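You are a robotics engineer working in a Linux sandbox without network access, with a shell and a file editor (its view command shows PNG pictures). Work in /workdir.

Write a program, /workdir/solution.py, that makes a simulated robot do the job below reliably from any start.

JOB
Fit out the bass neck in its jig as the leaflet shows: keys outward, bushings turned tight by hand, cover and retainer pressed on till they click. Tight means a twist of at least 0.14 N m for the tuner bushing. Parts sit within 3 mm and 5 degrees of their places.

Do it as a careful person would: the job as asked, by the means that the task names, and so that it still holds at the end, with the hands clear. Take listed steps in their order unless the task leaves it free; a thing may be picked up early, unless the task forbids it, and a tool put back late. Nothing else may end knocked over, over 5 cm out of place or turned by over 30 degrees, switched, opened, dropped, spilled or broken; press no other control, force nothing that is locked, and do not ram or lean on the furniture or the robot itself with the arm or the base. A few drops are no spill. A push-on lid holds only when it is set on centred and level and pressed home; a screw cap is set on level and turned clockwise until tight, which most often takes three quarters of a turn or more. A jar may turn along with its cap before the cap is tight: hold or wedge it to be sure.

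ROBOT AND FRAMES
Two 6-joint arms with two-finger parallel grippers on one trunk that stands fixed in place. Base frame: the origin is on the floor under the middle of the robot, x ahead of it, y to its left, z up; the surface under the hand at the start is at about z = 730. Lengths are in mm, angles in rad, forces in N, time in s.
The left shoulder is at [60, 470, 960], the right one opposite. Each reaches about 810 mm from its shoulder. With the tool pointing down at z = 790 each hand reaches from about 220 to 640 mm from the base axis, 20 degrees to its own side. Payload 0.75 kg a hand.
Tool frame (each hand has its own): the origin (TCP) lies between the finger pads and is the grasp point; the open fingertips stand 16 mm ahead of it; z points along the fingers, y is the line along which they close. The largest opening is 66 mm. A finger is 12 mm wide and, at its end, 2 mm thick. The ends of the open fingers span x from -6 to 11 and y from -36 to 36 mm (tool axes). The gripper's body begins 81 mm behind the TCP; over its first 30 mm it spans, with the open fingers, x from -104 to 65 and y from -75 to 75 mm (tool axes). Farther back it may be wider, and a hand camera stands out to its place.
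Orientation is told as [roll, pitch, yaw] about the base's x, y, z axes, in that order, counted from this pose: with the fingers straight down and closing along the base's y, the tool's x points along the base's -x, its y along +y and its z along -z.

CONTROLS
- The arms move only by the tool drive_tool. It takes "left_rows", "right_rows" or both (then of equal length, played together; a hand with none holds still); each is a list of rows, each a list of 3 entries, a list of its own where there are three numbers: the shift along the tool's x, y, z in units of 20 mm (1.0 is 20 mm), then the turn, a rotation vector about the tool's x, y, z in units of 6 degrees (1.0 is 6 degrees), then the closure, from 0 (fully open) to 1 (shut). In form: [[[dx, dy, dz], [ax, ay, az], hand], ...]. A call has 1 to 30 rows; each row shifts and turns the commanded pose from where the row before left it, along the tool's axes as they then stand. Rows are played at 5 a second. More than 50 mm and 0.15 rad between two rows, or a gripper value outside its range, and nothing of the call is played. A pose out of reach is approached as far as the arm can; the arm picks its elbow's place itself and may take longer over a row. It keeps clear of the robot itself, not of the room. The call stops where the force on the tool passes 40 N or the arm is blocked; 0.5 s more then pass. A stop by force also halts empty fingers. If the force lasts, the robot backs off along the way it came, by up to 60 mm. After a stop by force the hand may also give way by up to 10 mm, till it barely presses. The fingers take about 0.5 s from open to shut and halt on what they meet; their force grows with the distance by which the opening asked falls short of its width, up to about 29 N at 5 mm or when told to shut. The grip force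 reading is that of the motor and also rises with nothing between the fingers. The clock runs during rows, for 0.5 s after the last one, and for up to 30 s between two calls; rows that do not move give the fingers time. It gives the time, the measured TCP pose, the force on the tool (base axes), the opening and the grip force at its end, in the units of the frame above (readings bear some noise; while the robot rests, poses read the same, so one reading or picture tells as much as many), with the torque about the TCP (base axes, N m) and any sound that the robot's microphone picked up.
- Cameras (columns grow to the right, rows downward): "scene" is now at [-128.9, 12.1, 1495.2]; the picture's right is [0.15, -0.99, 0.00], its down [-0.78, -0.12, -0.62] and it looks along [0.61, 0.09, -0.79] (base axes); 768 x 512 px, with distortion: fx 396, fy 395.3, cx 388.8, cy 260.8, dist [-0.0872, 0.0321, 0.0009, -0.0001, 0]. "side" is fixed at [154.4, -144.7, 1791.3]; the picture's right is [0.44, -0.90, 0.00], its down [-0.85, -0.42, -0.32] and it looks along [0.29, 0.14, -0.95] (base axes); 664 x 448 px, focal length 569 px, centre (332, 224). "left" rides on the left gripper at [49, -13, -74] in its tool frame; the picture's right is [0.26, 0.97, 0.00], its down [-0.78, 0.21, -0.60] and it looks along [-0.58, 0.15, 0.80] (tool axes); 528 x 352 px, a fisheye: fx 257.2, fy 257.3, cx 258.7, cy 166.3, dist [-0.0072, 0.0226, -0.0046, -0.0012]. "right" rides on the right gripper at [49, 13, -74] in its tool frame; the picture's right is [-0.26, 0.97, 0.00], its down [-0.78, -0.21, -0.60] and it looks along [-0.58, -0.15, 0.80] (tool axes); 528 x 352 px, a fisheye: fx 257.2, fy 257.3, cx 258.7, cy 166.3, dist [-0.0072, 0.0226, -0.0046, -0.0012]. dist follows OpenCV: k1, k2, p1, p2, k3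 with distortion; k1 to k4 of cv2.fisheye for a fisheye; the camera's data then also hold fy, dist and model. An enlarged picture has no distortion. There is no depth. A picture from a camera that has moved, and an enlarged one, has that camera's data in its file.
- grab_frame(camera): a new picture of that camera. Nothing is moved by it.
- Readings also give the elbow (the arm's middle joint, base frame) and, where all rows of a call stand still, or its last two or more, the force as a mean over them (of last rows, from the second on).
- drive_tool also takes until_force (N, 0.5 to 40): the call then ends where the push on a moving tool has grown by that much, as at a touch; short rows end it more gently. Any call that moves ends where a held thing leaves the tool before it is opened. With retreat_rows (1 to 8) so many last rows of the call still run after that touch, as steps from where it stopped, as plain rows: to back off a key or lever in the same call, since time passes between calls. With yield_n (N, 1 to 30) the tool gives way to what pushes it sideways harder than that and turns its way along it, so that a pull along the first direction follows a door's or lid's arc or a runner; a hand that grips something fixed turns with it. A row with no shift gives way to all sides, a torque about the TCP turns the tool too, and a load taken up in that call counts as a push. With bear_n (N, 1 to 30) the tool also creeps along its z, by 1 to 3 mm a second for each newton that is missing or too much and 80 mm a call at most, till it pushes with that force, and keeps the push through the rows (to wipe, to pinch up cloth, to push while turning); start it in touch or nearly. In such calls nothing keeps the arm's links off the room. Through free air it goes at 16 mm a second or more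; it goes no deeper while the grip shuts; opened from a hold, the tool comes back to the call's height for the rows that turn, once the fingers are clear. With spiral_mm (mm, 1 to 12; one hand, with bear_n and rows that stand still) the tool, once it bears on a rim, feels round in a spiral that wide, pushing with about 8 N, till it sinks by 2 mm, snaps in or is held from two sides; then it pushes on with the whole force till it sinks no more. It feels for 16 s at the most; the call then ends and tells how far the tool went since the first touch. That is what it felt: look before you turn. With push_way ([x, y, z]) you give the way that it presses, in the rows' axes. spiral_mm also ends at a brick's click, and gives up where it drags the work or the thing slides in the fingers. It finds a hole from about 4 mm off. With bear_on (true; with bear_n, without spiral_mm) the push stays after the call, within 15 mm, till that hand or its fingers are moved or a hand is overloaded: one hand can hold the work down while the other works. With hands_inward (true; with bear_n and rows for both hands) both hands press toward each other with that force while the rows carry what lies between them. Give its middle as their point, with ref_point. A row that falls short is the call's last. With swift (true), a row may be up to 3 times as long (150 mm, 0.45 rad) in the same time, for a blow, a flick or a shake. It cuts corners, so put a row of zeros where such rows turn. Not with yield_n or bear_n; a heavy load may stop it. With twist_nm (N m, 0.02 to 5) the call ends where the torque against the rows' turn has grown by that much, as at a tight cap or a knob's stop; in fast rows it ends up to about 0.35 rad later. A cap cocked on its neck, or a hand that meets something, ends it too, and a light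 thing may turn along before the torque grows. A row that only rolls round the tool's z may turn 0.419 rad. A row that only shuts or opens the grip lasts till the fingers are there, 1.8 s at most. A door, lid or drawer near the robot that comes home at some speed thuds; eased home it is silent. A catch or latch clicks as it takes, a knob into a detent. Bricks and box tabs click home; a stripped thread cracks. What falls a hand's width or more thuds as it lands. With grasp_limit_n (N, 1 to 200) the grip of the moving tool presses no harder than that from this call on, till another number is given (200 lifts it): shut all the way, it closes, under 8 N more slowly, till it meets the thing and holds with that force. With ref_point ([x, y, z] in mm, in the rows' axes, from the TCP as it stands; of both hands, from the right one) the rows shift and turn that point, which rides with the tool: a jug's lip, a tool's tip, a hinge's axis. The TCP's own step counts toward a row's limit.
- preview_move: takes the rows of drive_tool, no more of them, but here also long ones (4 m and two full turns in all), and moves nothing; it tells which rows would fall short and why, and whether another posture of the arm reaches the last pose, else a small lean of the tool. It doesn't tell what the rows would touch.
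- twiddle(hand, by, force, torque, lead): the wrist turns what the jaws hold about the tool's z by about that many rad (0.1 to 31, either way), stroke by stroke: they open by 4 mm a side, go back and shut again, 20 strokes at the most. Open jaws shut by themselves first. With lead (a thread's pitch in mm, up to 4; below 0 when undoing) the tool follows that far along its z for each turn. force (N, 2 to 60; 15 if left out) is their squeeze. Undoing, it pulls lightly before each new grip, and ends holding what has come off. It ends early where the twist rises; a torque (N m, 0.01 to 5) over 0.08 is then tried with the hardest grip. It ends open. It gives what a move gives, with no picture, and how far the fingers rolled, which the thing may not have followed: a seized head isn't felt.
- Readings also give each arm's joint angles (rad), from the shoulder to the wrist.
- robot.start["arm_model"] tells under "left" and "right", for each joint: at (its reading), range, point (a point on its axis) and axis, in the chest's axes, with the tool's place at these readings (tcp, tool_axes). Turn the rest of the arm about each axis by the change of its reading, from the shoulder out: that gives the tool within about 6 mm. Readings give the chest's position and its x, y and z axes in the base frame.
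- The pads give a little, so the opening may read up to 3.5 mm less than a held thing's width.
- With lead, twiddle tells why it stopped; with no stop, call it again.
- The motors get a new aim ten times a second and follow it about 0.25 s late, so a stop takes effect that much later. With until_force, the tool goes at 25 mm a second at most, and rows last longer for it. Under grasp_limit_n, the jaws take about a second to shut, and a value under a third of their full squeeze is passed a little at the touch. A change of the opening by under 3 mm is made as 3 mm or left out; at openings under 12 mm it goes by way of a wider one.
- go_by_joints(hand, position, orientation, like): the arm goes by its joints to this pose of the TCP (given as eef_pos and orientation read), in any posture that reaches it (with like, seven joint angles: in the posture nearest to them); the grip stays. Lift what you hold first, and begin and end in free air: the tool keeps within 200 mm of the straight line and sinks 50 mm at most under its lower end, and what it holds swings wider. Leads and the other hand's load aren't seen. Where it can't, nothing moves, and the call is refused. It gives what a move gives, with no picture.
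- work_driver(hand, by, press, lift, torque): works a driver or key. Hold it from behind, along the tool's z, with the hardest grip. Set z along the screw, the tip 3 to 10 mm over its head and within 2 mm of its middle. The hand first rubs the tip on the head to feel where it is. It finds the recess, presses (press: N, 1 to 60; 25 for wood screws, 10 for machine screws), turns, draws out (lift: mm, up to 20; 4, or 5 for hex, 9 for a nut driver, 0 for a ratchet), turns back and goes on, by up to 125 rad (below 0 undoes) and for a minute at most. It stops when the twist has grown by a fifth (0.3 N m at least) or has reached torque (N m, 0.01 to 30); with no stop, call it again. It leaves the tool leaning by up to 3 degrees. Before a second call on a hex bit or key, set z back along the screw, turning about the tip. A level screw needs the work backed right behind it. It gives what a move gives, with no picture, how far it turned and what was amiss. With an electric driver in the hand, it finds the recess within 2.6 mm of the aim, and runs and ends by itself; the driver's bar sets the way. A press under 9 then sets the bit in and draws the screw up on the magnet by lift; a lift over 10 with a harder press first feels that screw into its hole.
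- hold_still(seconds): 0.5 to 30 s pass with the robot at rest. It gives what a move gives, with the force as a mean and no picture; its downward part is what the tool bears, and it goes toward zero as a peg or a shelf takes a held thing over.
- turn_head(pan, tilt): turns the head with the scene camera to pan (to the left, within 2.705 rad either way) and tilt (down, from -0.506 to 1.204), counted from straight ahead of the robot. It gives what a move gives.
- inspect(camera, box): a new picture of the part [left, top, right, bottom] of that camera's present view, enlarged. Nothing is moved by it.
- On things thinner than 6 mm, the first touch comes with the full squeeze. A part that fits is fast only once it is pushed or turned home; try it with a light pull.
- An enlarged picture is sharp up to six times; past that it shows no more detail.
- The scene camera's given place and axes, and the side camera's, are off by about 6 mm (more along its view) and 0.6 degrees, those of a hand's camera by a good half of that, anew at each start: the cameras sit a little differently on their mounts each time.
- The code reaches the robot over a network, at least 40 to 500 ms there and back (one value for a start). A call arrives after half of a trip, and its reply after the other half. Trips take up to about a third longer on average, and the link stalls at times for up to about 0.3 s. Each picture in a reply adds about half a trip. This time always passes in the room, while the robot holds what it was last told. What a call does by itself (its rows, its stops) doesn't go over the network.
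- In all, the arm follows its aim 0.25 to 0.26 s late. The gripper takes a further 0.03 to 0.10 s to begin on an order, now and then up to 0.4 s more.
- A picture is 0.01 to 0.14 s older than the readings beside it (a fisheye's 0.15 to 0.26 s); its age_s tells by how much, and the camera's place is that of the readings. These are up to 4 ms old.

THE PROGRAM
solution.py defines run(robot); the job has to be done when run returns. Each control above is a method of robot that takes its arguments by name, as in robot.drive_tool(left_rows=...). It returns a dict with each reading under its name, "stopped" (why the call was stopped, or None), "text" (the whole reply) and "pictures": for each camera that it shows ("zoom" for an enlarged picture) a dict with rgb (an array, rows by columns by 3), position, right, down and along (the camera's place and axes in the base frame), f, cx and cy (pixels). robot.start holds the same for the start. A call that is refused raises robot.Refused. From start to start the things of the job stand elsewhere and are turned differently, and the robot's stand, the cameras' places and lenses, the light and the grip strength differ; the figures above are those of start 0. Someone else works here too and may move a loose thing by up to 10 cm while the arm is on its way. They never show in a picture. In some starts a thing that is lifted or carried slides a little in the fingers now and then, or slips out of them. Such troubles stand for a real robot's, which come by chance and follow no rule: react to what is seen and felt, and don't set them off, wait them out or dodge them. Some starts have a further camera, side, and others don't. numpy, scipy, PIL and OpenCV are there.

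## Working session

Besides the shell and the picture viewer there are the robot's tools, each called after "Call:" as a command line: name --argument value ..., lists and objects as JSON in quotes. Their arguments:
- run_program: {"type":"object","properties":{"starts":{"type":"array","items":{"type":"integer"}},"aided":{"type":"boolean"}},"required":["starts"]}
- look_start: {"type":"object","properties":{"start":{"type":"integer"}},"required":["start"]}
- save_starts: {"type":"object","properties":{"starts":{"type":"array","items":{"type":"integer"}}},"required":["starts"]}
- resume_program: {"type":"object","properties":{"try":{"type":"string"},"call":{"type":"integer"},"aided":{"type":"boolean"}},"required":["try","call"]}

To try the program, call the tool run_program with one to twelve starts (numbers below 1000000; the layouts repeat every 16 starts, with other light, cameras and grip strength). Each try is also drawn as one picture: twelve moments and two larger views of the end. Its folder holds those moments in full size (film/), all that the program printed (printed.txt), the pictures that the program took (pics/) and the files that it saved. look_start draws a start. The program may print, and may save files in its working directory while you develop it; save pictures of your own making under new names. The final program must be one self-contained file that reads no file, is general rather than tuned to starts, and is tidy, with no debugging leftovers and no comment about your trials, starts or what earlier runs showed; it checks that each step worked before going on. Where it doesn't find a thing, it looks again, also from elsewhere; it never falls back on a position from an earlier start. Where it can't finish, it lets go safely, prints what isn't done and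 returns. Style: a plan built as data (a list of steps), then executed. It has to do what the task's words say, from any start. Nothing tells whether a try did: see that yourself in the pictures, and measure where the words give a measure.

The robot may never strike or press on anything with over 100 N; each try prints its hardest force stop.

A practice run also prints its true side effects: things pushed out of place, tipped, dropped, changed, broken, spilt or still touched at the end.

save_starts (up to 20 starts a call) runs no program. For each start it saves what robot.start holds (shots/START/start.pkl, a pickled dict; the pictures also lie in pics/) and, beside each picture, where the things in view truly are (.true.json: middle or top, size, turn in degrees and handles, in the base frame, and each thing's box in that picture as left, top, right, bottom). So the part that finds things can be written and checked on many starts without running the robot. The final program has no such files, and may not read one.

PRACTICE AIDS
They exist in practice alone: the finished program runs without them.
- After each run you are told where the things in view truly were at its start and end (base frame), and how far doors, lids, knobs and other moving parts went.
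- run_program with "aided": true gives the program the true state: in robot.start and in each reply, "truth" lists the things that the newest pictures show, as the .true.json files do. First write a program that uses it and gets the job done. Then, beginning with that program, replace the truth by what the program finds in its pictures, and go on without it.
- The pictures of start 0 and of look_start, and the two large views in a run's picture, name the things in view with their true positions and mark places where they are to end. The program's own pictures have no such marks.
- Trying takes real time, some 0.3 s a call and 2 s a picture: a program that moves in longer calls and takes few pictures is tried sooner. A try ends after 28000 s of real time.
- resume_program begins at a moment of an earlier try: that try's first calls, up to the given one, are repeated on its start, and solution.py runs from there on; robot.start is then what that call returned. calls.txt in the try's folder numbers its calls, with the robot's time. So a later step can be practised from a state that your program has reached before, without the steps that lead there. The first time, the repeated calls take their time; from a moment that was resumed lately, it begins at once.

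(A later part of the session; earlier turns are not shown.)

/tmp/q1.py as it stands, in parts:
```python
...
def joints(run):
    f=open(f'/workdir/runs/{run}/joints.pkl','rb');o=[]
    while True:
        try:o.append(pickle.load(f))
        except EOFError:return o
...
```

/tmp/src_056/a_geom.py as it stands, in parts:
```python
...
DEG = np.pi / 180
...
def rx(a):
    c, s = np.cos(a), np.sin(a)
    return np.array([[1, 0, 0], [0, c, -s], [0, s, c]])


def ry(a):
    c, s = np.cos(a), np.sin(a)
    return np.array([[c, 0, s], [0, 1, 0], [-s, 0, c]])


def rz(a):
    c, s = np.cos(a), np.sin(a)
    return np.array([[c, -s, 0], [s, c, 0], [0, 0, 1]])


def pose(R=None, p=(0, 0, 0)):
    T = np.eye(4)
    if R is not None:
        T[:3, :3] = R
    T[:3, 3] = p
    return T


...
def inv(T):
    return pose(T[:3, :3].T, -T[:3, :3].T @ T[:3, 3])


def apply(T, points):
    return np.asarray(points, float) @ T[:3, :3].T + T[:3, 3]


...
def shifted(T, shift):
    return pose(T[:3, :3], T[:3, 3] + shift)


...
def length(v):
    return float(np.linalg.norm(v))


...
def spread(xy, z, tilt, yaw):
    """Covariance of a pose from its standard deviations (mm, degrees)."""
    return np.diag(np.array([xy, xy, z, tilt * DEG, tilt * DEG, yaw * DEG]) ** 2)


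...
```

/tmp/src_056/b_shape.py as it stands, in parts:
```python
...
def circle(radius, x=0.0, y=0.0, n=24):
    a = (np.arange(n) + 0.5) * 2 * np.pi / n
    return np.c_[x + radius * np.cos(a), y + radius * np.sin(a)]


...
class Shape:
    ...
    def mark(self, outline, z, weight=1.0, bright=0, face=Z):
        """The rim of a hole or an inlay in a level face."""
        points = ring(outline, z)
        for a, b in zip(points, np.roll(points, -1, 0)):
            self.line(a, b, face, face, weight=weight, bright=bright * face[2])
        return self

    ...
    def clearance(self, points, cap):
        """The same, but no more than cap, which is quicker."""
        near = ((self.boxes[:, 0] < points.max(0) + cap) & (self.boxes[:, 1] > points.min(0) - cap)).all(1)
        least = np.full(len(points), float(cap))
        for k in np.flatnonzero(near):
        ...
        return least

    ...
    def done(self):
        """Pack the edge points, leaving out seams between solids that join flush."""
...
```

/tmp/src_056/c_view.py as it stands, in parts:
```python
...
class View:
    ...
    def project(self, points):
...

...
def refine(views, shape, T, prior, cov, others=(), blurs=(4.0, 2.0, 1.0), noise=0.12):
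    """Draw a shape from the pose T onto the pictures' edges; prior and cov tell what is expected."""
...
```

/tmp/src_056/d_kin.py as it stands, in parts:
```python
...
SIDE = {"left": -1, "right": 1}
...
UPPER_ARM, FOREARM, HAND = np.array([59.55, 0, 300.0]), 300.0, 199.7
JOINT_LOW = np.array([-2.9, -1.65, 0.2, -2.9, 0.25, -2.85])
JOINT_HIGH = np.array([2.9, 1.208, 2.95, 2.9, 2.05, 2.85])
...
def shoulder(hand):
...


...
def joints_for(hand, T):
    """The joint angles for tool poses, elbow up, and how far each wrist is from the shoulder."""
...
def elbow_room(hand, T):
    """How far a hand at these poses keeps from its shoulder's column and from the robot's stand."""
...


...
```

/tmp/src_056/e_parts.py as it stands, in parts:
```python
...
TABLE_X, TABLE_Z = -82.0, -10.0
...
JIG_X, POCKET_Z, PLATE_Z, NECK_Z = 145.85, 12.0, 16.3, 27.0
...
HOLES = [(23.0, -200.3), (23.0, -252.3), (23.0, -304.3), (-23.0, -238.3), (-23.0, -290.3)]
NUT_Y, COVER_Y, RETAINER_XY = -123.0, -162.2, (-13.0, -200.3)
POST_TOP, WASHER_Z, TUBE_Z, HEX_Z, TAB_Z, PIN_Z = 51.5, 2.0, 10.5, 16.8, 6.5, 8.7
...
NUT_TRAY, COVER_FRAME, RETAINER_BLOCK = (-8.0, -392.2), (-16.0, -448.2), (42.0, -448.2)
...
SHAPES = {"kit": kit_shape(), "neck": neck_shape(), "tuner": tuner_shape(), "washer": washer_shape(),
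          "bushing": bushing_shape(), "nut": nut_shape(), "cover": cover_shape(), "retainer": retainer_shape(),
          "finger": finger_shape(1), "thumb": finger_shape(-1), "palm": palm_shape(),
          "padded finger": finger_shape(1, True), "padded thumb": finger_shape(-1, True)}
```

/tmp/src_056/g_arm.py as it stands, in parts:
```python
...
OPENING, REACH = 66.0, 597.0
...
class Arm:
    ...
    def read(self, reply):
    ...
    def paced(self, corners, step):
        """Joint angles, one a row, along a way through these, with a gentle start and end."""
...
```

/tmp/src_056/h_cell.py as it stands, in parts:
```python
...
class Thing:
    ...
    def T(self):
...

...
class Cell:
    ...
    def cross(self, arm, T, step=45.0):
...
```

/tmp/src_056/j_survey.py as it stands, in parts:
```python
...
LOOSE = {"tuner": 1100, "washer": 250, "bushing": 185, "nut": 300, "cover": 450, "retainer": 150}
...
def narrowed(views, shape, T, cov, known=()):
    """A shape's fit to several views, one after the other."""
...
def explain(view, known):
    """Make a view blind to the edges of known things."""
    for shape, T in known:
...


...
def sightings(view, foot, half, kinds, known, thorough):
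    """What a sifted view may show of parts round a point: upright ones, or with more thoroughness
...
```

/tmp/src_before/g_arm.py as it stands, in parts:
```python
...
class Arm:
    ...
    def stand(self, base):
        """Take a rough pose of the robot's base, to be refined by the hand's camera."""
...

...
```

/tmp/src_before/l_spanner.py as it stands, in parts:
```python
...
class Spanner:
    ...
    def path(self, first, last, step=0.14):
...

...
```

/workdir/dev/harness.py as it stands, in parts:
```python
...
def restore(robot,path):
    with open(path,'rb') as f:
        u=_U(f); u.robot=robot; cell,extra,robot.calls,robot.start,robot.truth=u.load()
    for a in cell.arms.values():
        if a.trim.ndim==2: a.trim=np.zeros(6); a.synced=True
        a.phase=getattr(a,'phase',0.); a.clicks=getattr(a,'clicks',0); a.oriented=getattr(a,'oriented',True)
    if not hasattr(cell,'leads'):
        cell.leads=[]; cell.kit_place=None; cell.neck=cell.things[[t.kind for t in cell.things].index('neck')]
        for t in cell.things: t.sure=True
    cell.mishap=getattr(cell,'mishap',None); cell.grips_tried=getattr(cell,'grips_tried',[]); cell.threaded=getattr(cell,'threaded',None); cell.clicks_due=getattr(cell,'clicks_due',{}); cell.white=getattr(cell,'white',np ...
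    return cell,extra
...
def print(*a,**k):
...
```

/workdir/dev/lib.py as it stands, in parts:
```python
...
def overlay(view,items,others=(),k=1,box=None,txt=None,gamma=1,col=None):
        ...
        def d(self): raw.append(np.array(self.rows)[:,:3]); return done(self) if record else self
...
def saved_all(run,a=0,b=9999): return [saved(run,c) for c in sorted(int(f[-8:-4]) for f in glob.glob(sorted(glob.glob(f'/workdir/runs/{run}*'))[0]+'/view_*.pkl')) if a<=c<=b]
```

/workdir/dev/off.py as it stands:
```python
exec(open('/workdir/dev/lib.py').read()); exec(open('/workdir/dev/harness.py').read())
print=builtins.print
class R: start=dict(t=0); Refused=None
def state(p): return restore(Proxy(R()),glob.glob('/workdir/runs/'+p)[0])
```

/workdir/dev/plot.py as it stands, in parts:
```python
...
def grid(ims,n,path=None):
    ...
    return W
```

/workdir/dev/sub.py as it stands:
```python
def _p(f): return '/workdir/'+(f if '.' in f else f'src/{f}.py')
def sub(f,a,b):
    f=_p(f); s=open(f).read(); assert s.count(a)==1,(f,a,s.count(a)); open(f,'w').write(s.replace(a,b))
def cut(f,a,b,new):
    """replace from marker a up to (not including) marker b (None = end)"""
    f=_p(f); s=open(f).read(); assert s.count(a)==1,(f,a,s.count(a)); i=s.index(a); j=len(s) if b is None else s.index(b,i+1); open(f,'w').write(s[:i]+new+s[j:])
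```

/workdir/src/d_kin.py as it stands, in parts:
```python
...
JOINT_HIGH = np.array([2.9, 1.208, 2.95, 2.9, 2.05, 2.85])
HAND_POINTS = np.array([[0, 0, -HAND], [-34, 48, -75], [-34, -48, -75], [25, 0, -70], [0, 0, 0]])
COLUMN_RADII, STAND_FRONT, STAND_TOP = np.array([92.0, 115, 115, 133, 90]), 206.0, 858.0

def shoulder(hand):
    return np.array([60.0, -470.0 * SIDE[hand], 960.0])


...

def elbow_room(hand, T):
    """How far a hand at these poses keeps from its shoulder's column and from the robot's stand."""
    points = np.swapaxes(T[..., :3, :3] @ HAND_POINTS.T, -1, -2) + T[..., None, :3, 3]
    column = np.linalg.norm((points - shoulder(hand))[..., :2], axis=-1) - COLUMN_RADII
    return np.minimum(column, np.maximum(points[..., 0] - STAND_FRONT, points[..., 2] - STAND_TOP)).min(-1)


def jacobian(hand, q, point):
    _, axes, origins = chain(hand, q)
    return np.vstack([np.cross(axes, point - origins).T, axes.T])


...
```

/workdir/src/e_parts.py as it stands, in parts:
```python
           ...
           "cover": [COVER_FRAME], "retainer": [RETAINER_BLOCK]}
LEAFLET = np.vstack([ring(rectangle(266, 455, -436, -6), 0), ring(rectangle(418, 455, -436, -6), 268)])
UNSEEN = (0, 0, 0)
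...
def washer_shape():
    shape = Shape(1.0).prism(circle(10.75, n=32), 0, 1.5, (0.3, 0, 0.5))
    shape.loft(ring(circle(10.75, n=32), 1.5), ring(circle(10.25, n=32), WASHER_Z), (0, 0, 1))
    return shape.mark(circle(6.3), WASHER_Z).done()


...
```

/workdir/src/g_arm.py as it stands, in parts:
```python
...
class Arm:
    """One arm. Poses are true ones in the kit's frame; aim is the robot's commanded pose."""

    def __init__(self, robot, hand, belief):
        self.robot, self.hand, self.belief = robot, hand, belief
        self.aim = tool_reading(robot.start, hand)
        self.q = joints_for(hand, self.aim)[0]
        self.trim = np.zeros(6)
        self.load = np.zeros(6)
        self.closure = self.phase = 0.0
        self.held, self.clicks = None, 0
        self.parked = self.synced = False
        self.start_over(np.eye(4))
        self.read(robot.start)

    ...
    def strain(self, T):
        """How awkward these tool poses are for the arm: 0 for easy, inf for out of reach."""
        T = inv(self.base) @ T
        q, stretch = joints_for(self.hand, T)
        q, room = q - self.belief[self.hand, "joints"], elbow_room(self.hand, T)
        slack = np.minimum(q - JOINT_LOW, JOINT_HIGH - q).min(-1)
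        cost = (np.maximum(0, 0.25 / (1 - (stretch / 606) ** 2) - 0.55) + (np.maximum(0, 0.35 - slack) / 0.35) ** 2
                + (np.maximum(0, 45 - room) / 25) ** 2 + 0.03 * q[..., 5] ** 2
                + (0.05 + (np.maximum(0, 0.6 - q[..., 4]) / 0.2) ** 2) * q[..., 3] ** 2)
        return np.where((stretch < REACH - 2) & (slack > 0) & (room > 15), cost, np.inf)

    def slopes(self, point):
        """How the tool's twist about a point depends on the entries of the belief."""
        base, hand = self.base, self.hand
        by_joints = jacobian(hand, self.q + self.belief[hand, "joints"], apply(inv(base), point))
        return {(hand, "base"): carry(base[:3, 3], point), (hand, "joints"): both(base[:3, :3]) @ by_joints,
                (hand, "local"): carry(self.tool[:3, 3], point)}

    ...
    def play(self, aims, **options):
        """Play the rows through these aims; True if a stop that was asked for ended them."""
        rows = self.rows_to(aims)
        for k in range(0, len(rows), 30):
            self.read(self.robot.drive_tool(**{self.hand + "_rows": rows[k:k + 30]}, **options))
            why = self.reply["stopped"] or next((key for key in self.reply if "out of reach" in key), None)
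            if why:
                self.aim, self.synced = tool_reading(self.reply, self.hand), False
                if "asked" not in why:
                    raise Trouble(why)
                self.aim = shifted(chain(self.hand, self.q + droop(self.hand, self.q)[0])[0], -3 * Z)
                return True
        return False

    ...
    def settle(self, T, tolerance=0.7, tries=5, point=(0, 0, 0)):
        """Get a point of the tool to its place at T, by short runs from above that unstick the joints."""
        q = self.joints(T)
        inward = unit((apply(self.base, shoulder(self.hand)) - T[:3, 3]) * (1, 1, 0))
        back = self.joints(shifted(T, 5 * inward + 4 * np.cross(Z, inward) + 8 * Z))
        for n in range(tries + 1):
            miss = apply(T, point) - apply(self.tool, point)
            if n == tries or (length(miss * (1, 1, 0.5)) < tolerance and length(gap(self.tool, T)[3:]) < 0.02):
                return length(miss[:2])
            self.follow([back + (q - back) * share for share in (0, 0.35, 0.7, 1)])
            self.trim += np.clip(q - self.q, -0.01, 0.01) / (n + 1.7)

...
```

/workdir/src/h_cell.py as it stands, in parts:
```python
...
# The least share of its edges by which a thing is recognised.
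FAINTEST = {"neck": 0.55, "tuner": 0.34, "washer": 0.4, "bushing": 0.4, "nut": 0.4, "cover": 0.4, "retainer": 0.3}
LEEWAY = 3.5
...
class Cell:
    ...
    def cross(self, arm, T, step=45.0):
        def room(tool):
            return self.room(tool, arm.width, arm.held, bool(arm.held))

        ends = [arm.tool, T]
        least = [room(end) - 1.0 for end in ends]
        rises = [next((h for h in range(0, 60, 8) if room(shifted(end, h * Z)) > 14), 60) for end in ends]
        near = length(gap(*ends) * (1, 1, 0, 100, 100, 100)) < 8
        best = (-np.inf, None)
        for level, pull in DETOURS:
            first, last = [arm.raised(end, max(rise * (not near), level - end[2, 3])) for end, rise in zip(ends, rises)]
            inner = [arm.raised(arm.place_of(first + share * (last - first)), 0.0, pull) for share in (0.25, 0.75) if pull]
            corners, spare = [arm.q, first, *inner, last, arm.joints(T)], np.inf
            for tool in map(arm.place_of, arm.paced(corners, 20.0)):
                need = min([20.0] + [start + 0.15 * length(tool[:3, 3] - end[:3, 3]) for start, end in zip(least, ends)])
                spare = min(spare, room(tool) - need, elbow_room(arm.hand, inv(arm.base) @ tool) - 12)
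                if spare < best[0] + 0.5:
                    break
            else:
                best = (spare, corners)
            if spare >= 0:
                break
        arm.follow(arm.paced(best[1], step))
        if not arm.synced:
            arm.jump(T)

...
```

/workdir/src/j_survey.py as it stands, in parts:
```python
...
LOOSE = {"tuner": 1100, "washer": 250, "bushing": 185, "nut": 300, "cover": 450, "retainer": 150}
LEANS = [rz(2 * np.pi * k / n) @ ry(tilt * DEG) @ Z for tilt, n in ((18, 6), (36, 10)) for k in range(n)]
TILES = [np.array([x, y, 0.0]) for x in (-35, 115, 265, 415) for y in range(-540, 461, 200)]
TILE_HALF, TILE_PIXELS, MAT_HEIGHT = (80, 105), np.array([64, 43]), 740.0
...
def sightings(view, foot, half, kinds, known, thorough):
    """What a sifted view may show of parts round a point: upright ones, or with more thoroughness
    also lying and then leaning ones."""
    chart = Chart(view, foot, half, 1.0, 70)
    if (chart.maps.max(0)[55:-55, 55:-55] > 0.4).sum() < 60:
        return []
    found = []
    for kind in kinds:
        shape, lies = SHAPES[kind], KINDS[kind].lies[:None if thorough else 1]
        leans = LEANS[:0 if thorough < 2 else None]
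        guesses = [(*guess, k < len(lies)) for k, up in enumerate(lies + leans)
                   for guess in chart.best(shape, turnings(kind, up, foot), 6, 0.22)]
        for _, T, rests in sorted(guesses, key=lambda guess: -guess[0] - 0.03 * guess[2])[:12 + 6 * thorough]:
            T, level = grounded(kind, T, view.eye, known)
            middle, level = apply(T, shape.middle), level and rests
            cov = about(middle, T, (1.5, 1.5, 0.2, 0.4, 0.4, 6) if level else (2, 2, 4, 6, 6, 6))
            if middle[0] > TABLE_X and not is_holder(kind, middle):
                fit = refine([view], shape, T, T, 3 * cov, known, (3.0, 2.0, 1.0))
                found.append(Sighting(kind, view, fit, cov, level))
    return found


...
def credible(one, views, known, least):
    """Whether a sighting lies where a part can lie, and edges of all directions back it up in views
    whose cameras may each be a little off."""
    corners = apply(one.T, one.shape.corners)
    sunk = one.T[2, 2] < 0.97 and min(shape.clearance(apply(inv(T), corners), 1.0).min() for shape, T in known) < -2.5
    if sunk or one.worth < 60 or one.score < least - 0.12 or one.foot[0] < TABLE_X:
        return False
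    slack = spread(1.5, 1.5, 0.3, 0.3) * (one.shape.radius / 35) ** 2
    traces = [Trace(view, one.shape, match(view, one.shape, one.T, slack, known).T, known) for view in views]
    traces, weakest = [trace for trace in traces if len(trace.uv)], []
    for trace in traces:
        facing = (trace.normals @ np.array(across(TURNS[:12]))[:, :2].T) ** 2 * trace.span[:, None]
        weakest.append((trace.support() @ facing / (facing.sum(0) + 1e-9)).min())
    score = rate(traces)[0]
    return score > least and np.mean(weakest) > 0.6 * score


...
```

```bash
cd /workdir; python3 - <<'E'
exec(open('/workdir/dev/sub.py').read())
cut('d_kin','HAND_POINTS = ','\n\ndef shoulder','''# Points of the hand from its wrist, how far each has to keep from the shoulder's column, and how far ahead of the stand.
HAND_POINTS = np.array([[0, 0, 0], [-11, 12, 112], [-11, -12, 112], [-7, 0, 153], [0, 0, HAND], [-79, 0, 67]])
COLUMN_RADII, STAND_FRONTS = np.array([[90, 151, 151, 155, 90, 92], [203, 239, 239, 228, 192, 202]])
STAND_TOP = 883.0
''')
cut('d_kin','def elbow_room','def jacobian','''def elbow_room(hand, q):
    """How far the hand keeps from its shoulder's column and from the robot's stand at these joint angles."""
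    q = np.atleast_2d(q) * (SIDE[hand], 1, 1, SIDE[hand], 1, SIDE[hand])
    upper = Rotation.from_euler("ZY", q[:, :2])
    fore = Rotation.from_euler("ZY", np.c_[q[:, 0], q[:, 1] + q[:, 2]])
    points = (HAND_POINTS @ (fore * Rotation.from_euler("ZYZ", q[:, 3:])).inv().as_matrix()
              + (upper.apply(UPPER_ARM) + fore.apply(FOREARM * Z))[:, None])
    column, points = np.linalg.norm(points[..., :2], axis=-1) - COLUMN_RADII, points + shoulder(hand)
    return np.minimum(column, np.maximum(points[..., 0] - STAND_FRONTS, points[..., 2] - STAND_TOP)).min(-1)


''')
cut('g_arm','        T = inv(self.base) @ T\n        q, stretch = joints_for(self.hand, T)','    def slopes','''        q, stretch = joints_for(self.hand, inv(self.base) @ T)
        q = q - self.belief[self.hand, "joints"]
        slack, room = np.minimum(q - JOINT_LOW, JOINT_HIGH - q).min(-1), elbow_room(self.hand, q)
        cost = (np.maximum(0, 0.25 / (1 - (stretch / 606) ** 2) - 0.55) + (np.maximum(0, 0.35 - slack) / 0.35) ** 2
                + (np.maximum(0, 35 - room) / 17) ** 2 + 0.03 * q[..., 5] ** 2
                + (0.05 + (np.maximum(0, 0.6 - q[..., 4]) / 0.2) ** 2) * q[..., 3] ** 2
                + sum(3 * np.exp(-((q - balk) ** 2).sum(-1) / 0.3 ** 2) for balk in self.balks))
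        return np.where((stretch < REACH - 2) & (slack > 0) & (room > 8), cost, np.inf)

''')
sub('g_arm','self.held, self.clicks = None, 0','self.held, self.clicks, self.balks = None, 0, []')
sub('g_arm','''                if "asked" not in why:
''','''                if "out of reach" in why:
                    self.balks.append(self.q)
                if "asked" not in why:
''')
sub('g_arm','''"""One arm. Poses are true ones in the kit's frame; aim is the robot's commanded pose."""''','''"""One arm. Poses are true ones in the kit's frame; aim is the robot's commanded pose.
    Balks are the joint angles at which the robot would not go on."""''')
sub('g_arm','''        back = self.joints(shifted(T, 5 * inward + 4 * np.cross(Z, inward) + 8 * Z))
''','''        inward *= 1 if elbow_room(self.hand, q) > 20 else -1
        back = self.joints(shifted(T, 5 * inward + 4 * np.cross(Z, inward) + 8 * Z))
''')
sub('h_cell','''            for tool in map(arm.place_of, arm.paced(corners, 20.0)):
''','''            path = arm.paced(corners, 20.0)
            spare = elbow_room(arm.hand, path).min() - min(7, *elbow_room(arm.hand, path[[0, -1]]))
            for tool in map(arm.place_of, path):
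''')
sub('h_cell','''            corners, spare = [arm.q, first, *inner, last, arm.joints(T)], np.inf
''','''            corners = [arm.q, first, *inner, last, arm.joints(T)]
''')
sub('h_cell','spare = min(spare, room(tool) - need, elbow_room(arm.hand, inv(arm.base) @ tool) - 12)','spare = min(spare, room(tool) - need)')
sub('dev/harness.py',"a.phase=getattr(a,'phase',0.);","a.balks=getattr(a,'balks',[]); a.phase=getattr(a,'phase',0.);")
E
cat > /tmp/t3.py <<'E'
exec(open('/workdir/dev/lib.py').read())
D=[d for f in sorted(glob.glob('runs/058*/data.pkl')) for d in pickle.load(open(f,'rb')) if 'every row' in d[2] or 'body' in d[2]]
body=np.array(['body' in t for _,_,t in D]); m=np.array([elbow_room(h,joints_for(h,T)[0])[0] for h,T,_ in D]); print(np.sort(m[body])[-8:],(m[~body]<8).sum())
q=np.random.rand(3000,6); t=time.time(); elbow_room('left',q); print(time.time()-t)
E
python3 /tmp/t3.py; (python3 dev/p16.py 1 2 3 10 > /tmp/p1.txt 2>&1 & python3 dev/p16.py 11 15 9 5 > /tmp/p2.txt 2>&1; wait; cat /tmp/p1.txt /tmp/p2.txt)
```

```text
[1.87 2.06 2.2  3.06 3.36 3.79 6.46 6.51] 169
0.009900808334350586
1 tL30:55R5:47 tL20:52R10:47 tL35:56R10:46 tL20:52R10:49 tL20:52R5:49 nL20:54 wR15:51 wR25:52 wR35:54 wL10:52R15:51 wL16:51R15:51 bR0:44/0x180:44 bR0:40/0x180:40 bR1:43/0x180:43 bR0:46/0x180:46 bR15:45/0x180:49 nR10:49 cR15:53 rR5:46 34s
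2 CLEAR[ 222. -340.]11 bR6:45 [ 186. -385.] tL30:55R5:46 tL25:53R5:48 tL20:53R10:46 tL20:52R5:49 tL25:53R10:49 nL20:54 wR20:53 wR15:50 wR30:55 wL16:51R10:52 wR40:57 bR5:41/0x180:39 bR1:43/0x180:43 bR0:42/0x180:42 bR5:44/0x180:45 bR1:48/0x180:48 nR5:50 cR20:54 rR5:46 27s
3 CLEAR[ 241. -319.]9 bR16:52 [ 208. -405.] tL35:54 tL40:56 tL30:56 tL15:51R15:50 tL10:50R20:52 nL5:47 wL31:55 wL35:54 wL40:56 wL40:57 wL0:51R10:50 bR5:47/0x180:49 bR5:50/0x180:51 bR5:51/0x180:52 bR10:52/0x180:55 bR15:53/25x120:54 nR30:56 cR15:42R20:55 rR15:51 18s
10 CLEAR[  72. -259.]12 nR1:42 [  98. -365.] tL30:54R10:50 tL15:50R10:51 tL15:50R15:49 tL45:56 tL15:51R15:52 nL5:51 wR31:54 wR41:56 wL6:47R30:54 wL5:47R30:54 wL0:49R30:54 bR0:45/0x180:45 bR5:46/0x180:48 bR5:50/0x180:48 bR5:49/0x180:51 bR5:53/0x180:54 nR15:54 cR2:55 rR5:50 30s
11 tL30:56 tL15:51R15:50 tL20:51R15:50 tL35:55 tL15:51R10:51 nL5:47 wL35:54 wL36:55 wL40:57 wL45:56 wL0:52R10:49 bR5:47/0x180:48 bR5:49/0x180:50 bR5:50/0x180:51 bR5:52/0x180:54 bR21:51/20x120:54 nR30:56 cR22:55 rR10:52 25s
15 tL25:53 tL25:53 tL35:54 tL35:54 tL40:57 nL0:45 wL25:53 wL26:53 wL30:55 wL35:54 wL40:56 bR5:50/0x180:51 bR5:52/0x180:54 bR15:52/15x120:53 bR15:52/20x120:54 bR20:54/25x60:54 nR40:55 cR40:55 rR20:52 7s
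9 tL50:57R10:50 tL45:57R10:50 tL25:53R15:48 tL35:55R15:48 tL30:53R5:51 nL25:56 wR30:54 wR40:56 wR20:53 wL21:52R20:53 wL21:52R20:53 bR0:45/0x180:45 bR5:46/0x180:47 bR5:47/0x180:49 bR10:48/0x180:51 bR20:47/0x180:53 nR12:53 cR10:50 rR5:49 24s
5 tL30:53R15:48 tL20:51R15:52 tL20:51R20:50 tL25:52R10:52 tL25:52R15:51 nL20:54 wR25:54 wR35:56 wL10:52R25:54 wL10:52R25:54 wL11:52R25:54 bR5:45/0x180:46 bR6:48/0x180:49 bR5:49/0x180:50 bR10:50/0x180:52 bR16:51/15x120:53 nR15:54 cR5:54 rR5:51 26s
```

```bash
cd /workdir; (python3 dev/id2.py 0 > /tmp/i0.txt 2>&1 & python3 dev/id2.py 1 > /tmp/i1.txt 2>&1; wait; cat /tmp/i0.txt /tmp/i1.txt); cat dev/idt.py
```

```text
056_start408 948 bushing -> [] 6s
   bushing [  2.5 108.4   9.9] [-0.  1.  0.] foot 0.4 lvl True s 0.42 w 180 per [np.float64(0.35), np.float64(0.47)] False
   bushing [  2.5 108.3   9.8] [-0.  1.  0.] foot 0.4 lvl True s 0.42 w 179 per [np.float64(0.35), np.float64(0.47)] False
   bushing [ -2.4 110.3 -16.6] [0.1  0.26 0.96] foot -18.2 lvl False s 0.36 w 46 per [np.float64(0.15), np.float64(0.5)] False
   bushing [ -5.5 106.6 -13.1] [-0.02 -0.26  0.96] foot -14.7 lvl False s 0.34 w 67 per [np.float64(0.12), np.float64(0.44)] False
   bushing [ -5.8 106.3 -12.8] [-0.24 -0.1   0.97] foot -14.4 lvl False s 0.34 w 68 per [np.float64(0.13), np.float64(0.45)] False
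   bushing [  2.3 107.9   8. ] [-0.    0.99  0.11] foot -0.2 lvl True s 0.33 w 82 per [np.float64(0.29), np.float64(0.38)] False
056_start407 400 washer -> [] 4s
   washer [110.   59.6  -7.7] [-0.42  0.69  0.6 ] foot -16.3 lvl False s 0.69 w 48 per [np.float64(0.65), np.float64(0.72)] False
   washer [109.1  78.1  -7.3] [-0.6   0.58  0.56] foot -16.2 lvl False s 0.65 w 52 per [np.float64(0.66), np.float64(0.65)] False
   washer [77.6 61.3  5.3] [-0.08 -0.73  0.67] foot -2.7 lvl False s 0.45 w 60 per [np.float64(0.44), np.float64(0.42)] False
   washer [77.6 61.3  5.3] [0.08 0.73 0.67] foot -2.7 lvl False s 0.45 w 60 per [np.float64(0.44), np.float64(0.42)] False
   washer [78.2 60.9  4.1] [-0.75 -0.05  0.67] foot -3.9 lvl False s 0.45 w 54 per [np.float64(0.45), np.float64(0.38)] False
   washer [76.8 61.8  6.9] [-0.29  0.67  0.69] foot -0.9 lvl False s 0.42 w 55 per [np.float64(0.43), np.float64(0.34)] False
056_start403 839 cover -> [(array([ -43.9, -469.7,   15.9]), array([ 0.01,  0.  , -1.  ]))] 7s
   cover [ -43.  -469.3    0.2] [ 0.12 -0.01  0.99] foot -0.2 lvl False s 0.64 w 237 per [np.float64(0.6), np.float64(0.55)] True
   cover [ -43.  -469.3    0.2] [ 0.11 -0.01  0.99] foot -0.2 lvl False s 0.64 w 267 per [np.float64(0.6), np.float64(0.56)] True
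   cover [ -42.9 -469.2    0.2] [ 0.13 -0.01  0.99] foot -0.3 lvl False s 0.63 w 235 per [np.float64(0.6), np.float64(0.54)] True
   cover [ -42.9 -469.2    0.2] [ 0.13 -0.01  0.99] foot -0.3 lvl False s 0.63 w 234 per [np.float64(0.61), np.float64(0.54)] True
   cover [ -42.8 -469.1    0.1] [ 0.15 -0.01  0.99] foot -0.4 lvl False s 0.62 w 229 per [np.float64(0.6), np.float64(0.53)] True
   cover [ -42.7 -469.     0.1] [ 0.15 -0.01  0.99] foot -0.4 lvl False s 0.62 w 226 per [np.float64(0.62), np.float64(0.52)] True
056_start403 851 cover -> [(array([ -43.6, -470. ,    0.3]), array([ 0.03, -0.  ,  1.  ]))] 9s
   cover [ -42.8 -469.     0.1] [ 0.15 -0.01  0.99] foot -0.4 lvl False s 0.62 w 228 per [np.float64(0.59), np.float64(0.52)] True
   cover [ -42.8 -469.1    0.1] [ 0.14 -0.01  0.99] foot -0.4 lvl False s 0.62 w 228 per [np.float64(0.59), np.float64(0.53)] True
   cover [ -42.8 -469.     0.1] [ 0.15 -0.01  0.99] foot -0.4 lvl False s 0.62 w 227 per [np.float64(0.59), np.float64(0.53)] True
   cover [ -42.8 -469.     0.1] [ 0.14 -0.01  0.99] foot -0.4 lvl False s 0.62 w 227 per [np.float64(0.59), np.float64(0.53)] True
   cover [ -42.8 -469.     0.1] [ 0.15 -0.01  0.99] foot -0.4 lvl False s 0.62 w 225 per [np.float64(0.59), np.float64(0.52)] True
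   cover [ -42.7 -468.9    0.1] [ 0.16 -0.01  0.99] foot -0.5 lvl False s 0.62 w 225 per [np.float64(0.59), np.float64(0.51)] True
056_start409 898 cover -> [(array([ 150. , -233.3,   52.2]), array([ 0.05,  0.  , -1.  ]))] 6s
   cover [ 150.4 -233.    36.3] [-0.04  0.01  1.  ] foot 36.1 lvl False s 0.70 w 270 per [np.float64(0.69), np.float64(0.62)] True
   cover [ 150.  -233.3   52.2] [ 0.05  0.   -1.  ] foot 41.5 lvl True s 0.66 w 276 per [np.float64(0.67), np.float64(0.67)] True
   cover [ 150.  -233.8   37.1] [0.01 0.12 0.99] foot 36.0 lvl False s 0.65 w 241 per [np.float64(0.72), np.float64(0.55)] True
   cover [ 150.1 -233.8   37.1] [0.01 0.12 0.99] foot 36.1 lvl False s 0.64 w 242 per [np.float64(0.72), np.float64(0.55)] True
   cover [ 150.1 -233.2   52.3] [ 0.03  0.   -1.  ] foot 41.7 lvl True s 0.64 w 272 per [np.float64(0.65), np.float64(0.64)] True
   cover [ 151.  -232.2   36. ] [-0.13  0.03  0.99] foot 35.3 lvl False s 0.64 w 166 per [np.float64(0.58), np.float64(0.65)] True
056_start408 986 bushing -> [] 7s
   bushing [  2.5 108.4   9.7] [-0.01  1.    0.01] foot 0.2 lvl True s 0.45 w 207 per [np.float64(0.39), np.float64(0.49)] False
   bushing [  2.5 108.4   9.7] [-0.01  1.    0.01] foot 0.2 lvl True s 0.45 w 206 per [np.float64(0.39), np.float64(0.49)] False
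   bushing [ -8.1 103.7 -11.6] [-0.16  0.15  0.98] foot -12.9 lvl False s 0.28 w 30 per [np.float64(0.13), np.float64(0.44)] False
   bushing [-17.1  89.1  10.1] [ 0.02  1.   -0.01] foot 0.4 lvl True s 0.27 w 17 per [np.float64(0.3), np.float64(0.25)] False
   bushing [-11.5  98.6  -6.8] [ 0.18 -0.02  0.98] foot -7.9 lvl False s 0.25 w -3 per [np.float64(0.06), np.float64(0.43)] False
   bushing [-11.5  98.6  -6.8] [0.1  0.14 0.98] foot -7.9 lvl False s 0.25 w -4 per [np.float64(0.05), np.float64(0.43)] False
056_start407 682 washer -> [] 5s
   washer [109.7  77.2  -8.1] [ 0.61 -0.56  0.56] foot -17.0 lvl False s 0.69 w 47 per [np.float64(0.66), np.float64(0.67)] False
   washer [78.5 60.7  3.9] [-0.61  0.44  0.66] foot -4.2 lvl False s 0.41 w 40 per [np.float64(0.45), np.float64(0.31)] False
   washer [78.1 61.   4.7] [-0.39 -0.65  0.65] foot -3.5 lvl False s 0.40 w 39 per [np.float64(0.43), np.float64(0.23)] False
   washer [101.6  40.6   6.4] [-0.8  -0.14  0.58] foot -2.3 lvl False s 0.38 w 41 per [np.float64(0.45), np.float64(0.18)] False
   washer [101.6  40.6   6.4] [0.8  0.14 0.58] foot -2.3 lvl False s 0.38 w 41 per [np.float64(0.45), np.float64(0.18)] False
   washer [74.1 63.4  3.2] [ 0.26 -0.01  0.96] foot 0.4 lvl False s 0.35 w 43 per [np.float64(0.36), np.float64(0.29)] False
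056_start403 845 cover -> [(array([ -43.6, -470. ,    0.2]), array([ 0.03, -0.  ,  1.  ]))] 8s
   cover [ -42.6 -469.     0.1] [ 0.16 -0.02  0.99] foot -0.5 lvl False s 0.60 w 216 per [np.float64(0.6), np.float64(0.49)] True
   cover [ -42.6 -469.     0.1] [ 0.17 -0.02  0.99] foot -0.5 lvl False s 0.60 w 216 per [np.float64(0.6), np.float64(0.49)] True
   cover [ -42.6 -469.     0.1] [ 0.17 -0.02  0.99] foot -0.5 lvl False s 0.60 w 216 per [np.float64(0.6), np.float64(0.49)] True
   cover [ -42.6 -468.9    0.1] [ 0.17 -0.02  0.99] foot -0.5 lvl False s 0.60 w 214 per [np.float64(0.6), np.float64(0.49)] True
   cover [ -42.5 -468.8    0.1] [ 0.19 -0.02  0.98] foot -0.6 lvl False s 0.60 w 213 per [np.float64(0.62), np.float64(0.48)] True
   cover [ -42.5 -468.9    0.1] [ 0.18 -0.02  0.98] foot -0.6 lvl False s 0.60 w 213 per [np.float64(0.61), np.float64(0.48)] True
056_start409 886 cover -> [(array([ 150. , -233.3,   52.6]), array([ 0.05,  0.  , -1.  ]))] 8s
   cover [ 150.4 -232.9   36.4] [-0.04  0.04  1.  ] foot 36.0 lvl False s 0.67 w 236 per [np.float64(0.68), np.float64(0.64)] True
   cover [ 150.  -233.3   52.6] [ 0.05  0.   -1.  ] foot 41.9 lvl True s 0.65 w 284 per [np.float64(0.67), np.float64(0.65)] True
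   cover [ 151.5 -231.2   35.6] [-0.21 -0.07  0.98] foot 34.4 lvl False s 0.65 w 177 per [np.float64(0.62), np.float64(0.68)] True
   cover [ 150.  -233.3   52.6] [ 0.03  0.01 -1.  ] foot 42.1 lvl True s 0.64 w 276 per [np.float64(0.64), np.float64(0.67)] True
   cover [ 151.1 -231.8   36. ] [-0.16  0.02  0.99] foot 35.4 lvl False s 0.64 w 169 per [np.float64(0.56), np.float64(0.64)] True
   cover [ 150.7 -232.5   36.2] [-0.07  0.02  1.  ] foot 35.9 lvl False s 0.64 w 144 per [np.float64(0.67), np.float64(0.61)] True
# offline re-identification of all two-view examinations of some runs: idt.py GLOB part(0/1)
exec(open('/workdir/dev/lib.py').read())
keep=[];seenk=set()
for run in sorted(glob.glob('/workdir/runs/'+sys.argv[1])):
    for m in re.finditer(r"\[(\d+)\] examine (\w+) \[(.*?)\] -> (.*?) calls (\d+) cpu (\S+)",open(run+'/log.txt').read()):
        foot=np.array(m[3].split(),float); k=(run,m[2],tuple((foot[:2]//25).astype(int)))
        if float(m[6])>4.5 and k not in seenk and not ('216' in run and int(m[1])>330): keep.append((os.path.basename(run),int(m[1]),m[2],foot,re.sub(r'array|\s+','',m[4])[:62]))
        seenk.add(k)
print(len(keep))
for run,c,kind,foot,old in keep[int(sys.argv[2])::2]:
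    vs=[v for v in saved_all(run,c-3,c)][-2:]
    if len(vs)<2: continue
    known=[(SHAPES[k],T) for k,T,sure,f in vs[0].things if sure or k not in LOOSE]
    for v in vs: explain(v,known)
    t0=time.time(); s=identified(vs,foot,kind,[k for k in LOOSE if k!=kind],known)
    print(run[9:],c,kind,foot,'old',old,' NEW',*[f'{o.kind} {o.T[:3,3].round(1)} {o.T[2,:3].round(2)} {o.score:.2f} w{o.worth:.0f}' for o in s[:1]],flush=True)
```

```bash
cd /workdir; sed -n '/def saved_all/,/^def /p' dev/lib.py; cat > /tmp/t4.py <<'E'
exec(open('/workdir/dev/lib.py').read())
ims=[]
for run,c,kind,foot in [('056_start408',948,'bushing',(2,108,0)),('056_start407',400,'washer',(74,62,0))]:
    vs=[v for v in saved_all(run,c-4,c)][-2:]
    known=[(SHAPES[k],T) for k,T,sure,f in vs[0].things if sure or k not in LOOSE]
    for v in vs: explain(v,known)
    g=sorted([o for v in vs for o in sightings(v,np.array(foot,float),(12,12),[kind],known,2)],key=lambda o:-o.worth)[0]
    f=narrowed(vs,g.shape,refine(vs,g.shape,g.T,g.T,6*g.cov,known,(3.,1.5)).T,.1*g.cov,known); print(f.T.round(2),f.score)
    for v in vs:
        u=v.project(np.array(foot)+8*Z); box=(*(u-90),*(u+90))
        ims+=[overlay(v,[],k=2,box=box),overlay(v,[(g.shape,f.T)],known,k=2,box=box)]
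grid(ims,4,'/tmp/a.png')
E
python3 /tmp/t4.py
```

```text
def saved_all(run,a=0,b=9999): return [saved(run,c) for c in sorted(int(f[-8:-4]) for f in glob.glob(sorted(glob.glob(f'/workdir/runs/{run}*'))[0]+'/view_*.pkl')) if a<=c<=b]
[[  0.7    0.01  -0.71   2.52]
 [ -0.71  -0.    -0.71 108.34]
 [ -0.01   1.     0.     9.84]
 [  0.     0.     0.     1.  ]] 0.4226717029682308
[[ 0.4  -0.44 -0.8  69.44]
 [ 0.79  0.62  0.05 66.55]
 [ 0.47 -0.65  0.59 11.9 ]
 [ 0.    0.    0.    1.  ]] 0.2265837134388983
```

View /tmp/a.png

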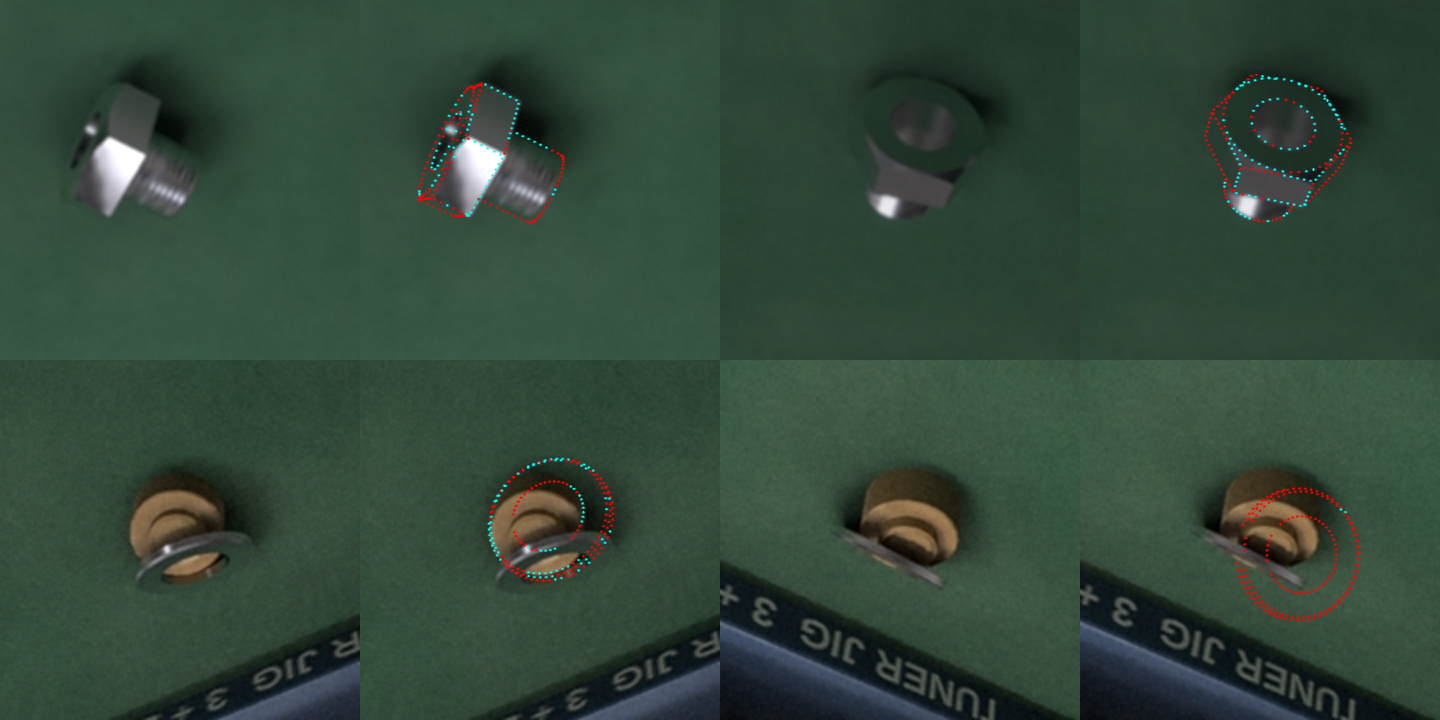

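```bash
cd /workdir; python3 - <<'E'
exec(open('/workdir/dev/sub.py').read())
sub('e_parts','return shape.mark(circle(6.3), WASHER_Z).done()','return shape.mark(circle(6.3), WASHER_Z).mark(circle(6.3), 0, face=-Z).done()')
sub('h_cell','"bushing": 0.4,','"bushing": 0.33,')
sub('j_survey','''LEANS = [rz(2 * np.pi * k / n) @ ry(tilt * DEG) @ Z for tilt, n in ((18, 6), (36, 10)) for k in range(n)]
''','''# Upward directions of parts that lean on something. Round parts need only one for each tilt.
ASLANT = [rz(2 * np.pi * k / n) @ ry(tilt * DEG) @ Z for tilt, n in ((18, 6), (36, 10)) for k in range(n)]
ROLLED = [rx(tilt * DEG) @ Z for tilt in range(14, 180, 14)]
LEANS = {"tuner": ASLANT, "washer": ROLLED[:6], "bushing": ROLLED, "nut": ASLANT, "cover": ASLANT, "retainer": ROLLED}
''')
sub('j_survey','leans = LEANS[:0 if thorough < 2 else None]','leans = LEANS[kind][:0 if thorough < 2 else None]')
cut('j_survey','''    corners = apply(one.T, one.shape.corners)
    sunk =''','''    slack = spread(1.5''','''    corners = apply(one.T, one.shape.corners)
    contact = min(shape.clearance(apply(inv(T), corners), 5.0).min() for shape, T in known)
    housed = one.T[2, 2] > 0.8 and any(length(one.T[:2, 3] - place) < 6 for place in HOLLOWS.get(one.kind, ()))
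    least -= 0.06 * (one.level and one.worth > 150)
    if not -2.5 - 8 * housed < contact < 3 or one.worth < 60 or one.score < least - 0.12 or one.foot[0] < TABLE_X:
        return False
''')
sub('e_parts','''LEAFLET = ''','''HOLLOWS = {"tuner": [(JIG_X + x, y) for x, y in HOLES], "nut": [NUT_TRAY], "cover": [COVER_FRAME, (JIG_X, COVER_Y)],
           "retainer": [RETAINER_BLOCK, (JIG_X + RETAINER_XY[0], RETAINER_XY[1])]}
LEAFLET = ''')
E
(python3 dev/id2.py 0 > /tmp/i0.txt 2>&1 & python3 dev/id2.py 1 > /tmp/i1.txt 2>&1; wait; cat /tmp/i0.txt /tmp/i1.txt | sed 's/np.float64//g' | grep -A3 "^056")
```

```text
056_start408 948 bushing -> [(array([  2.5, 108.4,   9.9]), array([-0.,  1.,  0.]))] 7s
   bushing [  2.5 108.4   9.9] [-0.  1.  0.] foot 0.4 lvl True s 0.42 w 180 per [(0.35), (0.47)] True
   bushing [  2.5 108.3   9.8] [-0.  1.  0.] foot 0.4 lvl True s 0.42 w 179 per [(0.35), (0.47)] True
   bushing [  2.5 108.3   9.8] [ 0.01 -1.    0.01] foot 0.4 lvl False s 0.42 w 154 per [(0.35), (0.47)] True
--
056_start407 400 washer -> [(array([102.2,  80.9,   6.8]), array([-0.08, -0.85,  0.51]))] 4s
   washer [109.3  58.1  -4.2] [-0.25 -0.8   0.54] foot -13.3 lvl False s 0.60 w 55 per [(0.55), (0.33)] False
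   washer [111.   79.9  -6.8] [ 0.32 -0.63  0.71] foot -14.4 lvl False s 0.57 w 41 per [(0.59), (0.73)] False
   washer [102.2  80.9   6.8] [-0.08 -0.85  0.51] foot -2.5 lvl False s 0.50 w 92 per [(0.66), (0.31)] True
--
056_start403 839 cover -> [(array([ -43.6, -470.1,    0.3]), array([ 0.03, -0.01,  1.  ]))] 7s
   cover [ -43.  -469.3    0.2] [ 0.12 -0.01  0.99] foot -0.2 lvl False s 0.64 w 237 per [(0.6), (0.55)] True
   cover [ -43.  -469.3    0.2] [ 0.11 -0.01  0.99] foot -0.2 lvl False s 0.64 w 267 per [(0.6), (0.56)] True
   cover [ -42.9 -469.2    0.2] [ 0.13 -0.01  0.99] foot -0.3 lvl False s 0.63 w 235 per [(0.6), (0.54)] True
--
056_start403 851 cover -> [(array([ -43.6, -470. ,    0.3]), array([ 0.03, -0.  ,  1.  ]))] 7s
   cover [ -42.8 -469.     0.1] [ 0.15 -0.01  0.99] foot -0.4 lvl False s 0.62 w 228 per [(0.59), (0.52)] True
   cover [ -42.8 -469.1    0.1] [ 0.14 -0.01  0.99] foot -0.4 lvl False s 0.62 w 228 per [(0.59), (0.53)] True
   cover [ -42.8 -469.     0.1] [ 0.15 -0.01  0.99] foot -0.4 lvl False s 0.62 w 227 per [(0.59), (0.53)] True
--
056_start409 898 cover -> [(array([ 150. , -233.3,   52.2]), array([ 0.05,  0.  , -1.  ]))] 6s
   cover [ 150.4 -233.    36.3] [-0.04  0.01  1.  ] foot 36.1 lvl False s 0.70 w 270 per [(0.69), (0.62)] False
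   cover [ 150.  -233.3   52.2] [ 0.05  0.   -1.  ] foot 41.5 lvl True s 0.66 w 276 per [(0.67), (0.67)] True
   cover [ 150.  -233.8   37.1] [0.01 0.12 0.99] foot 36.0 lvl False s 0.65 w 241 per [(0.72), (0.55)] False
--
056_start408 986 bushing -> [(array([  2.5, 108.4,   9.7]), array([-0.01,  1.  ,  0.01]))] 8s
   bushing [  2.5 108.5   9.6] [ 0.02 -1.    0.01] foot 0.1 lvl False s 0.46 w 164 per [(0.39), (0.49)] True
   bushing [  2.4 108.2   9.8] [ 0.02 -1.    0.01] foot 0.4 lvl False s 0.46 w 163 per [(0.39), (0.49)] True
   bushing [  2.4 108.2   9.8] [ 0.02 -1.    0.01] foot 0.4 lvl False s 0.45 w 179 per [(0.38), (0.49)] True
--
056_start407 682 washer -> [] 5s
   washer [111.2  62.9  -7.4] [ 0.09 -0.72  0.69] foot -15.2 lvl False s 0.69 w 47 per [(0.63), (0.74)] False
   washer [102.7  81.6   6. ] [-0.08 -0.84  0.53] foot -3.1 lvl False s 0.50 w 92 per [(0.72), (0.27)] False
   washer [103.3  54.7   5. ] [-0.04 -0.84  0.54] foot -4.1 lvl False s 0.48 w 81 per [(0.73), (0.25)] False
--
056_start403 845 cover -> [(array([ -43.6, -470. ,    0.2]), array([ 0.03, -0.  ,  1.  ]))] 7s
   cover [ -42.6 -469.     0.1] [ 0.16 -0.02  0.99] foot -0.5 lvl False s 0.60 w 216 per [(0.6), (0.49)] True
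   cover [ -42.6 -469.     0.1] [ 0.17 -0.02  0.99] foot -0.5 lvl False s 0.60 w 216 per [(0.6), (0.49)] True
   cover [ -42.6 -469.     0.1] [ 0.17 -0.02  0.99] foot -0.5 lvl False s 0.60 w 216 per [(0.6), (0.49)] True
--
056_start409 886 cover -> [(array([ 150. , -233.3,   52.6]), array([ 0.05,  0.  , -1.  ]))] 6s
   cover [ 150.4 -232.9   36.4] [-0.04  0.04  1.  ] foot 36.0 lvl False s 0.67 w 236 per [(0.68), (0.64)] False
   cover [ 150.  -233.3   52.6] [ 0.05  0.   -1.  ] foot 41.9 lvl True s 0.65 w 284 per [(0.67), (0.65)] True
   cover [ 151.5 -231.2   35.6] [-0.21 -0.07  0.98] foot 34.4 lvl False s 0.65 w 177 per [(0.62), (0.68)] False
```

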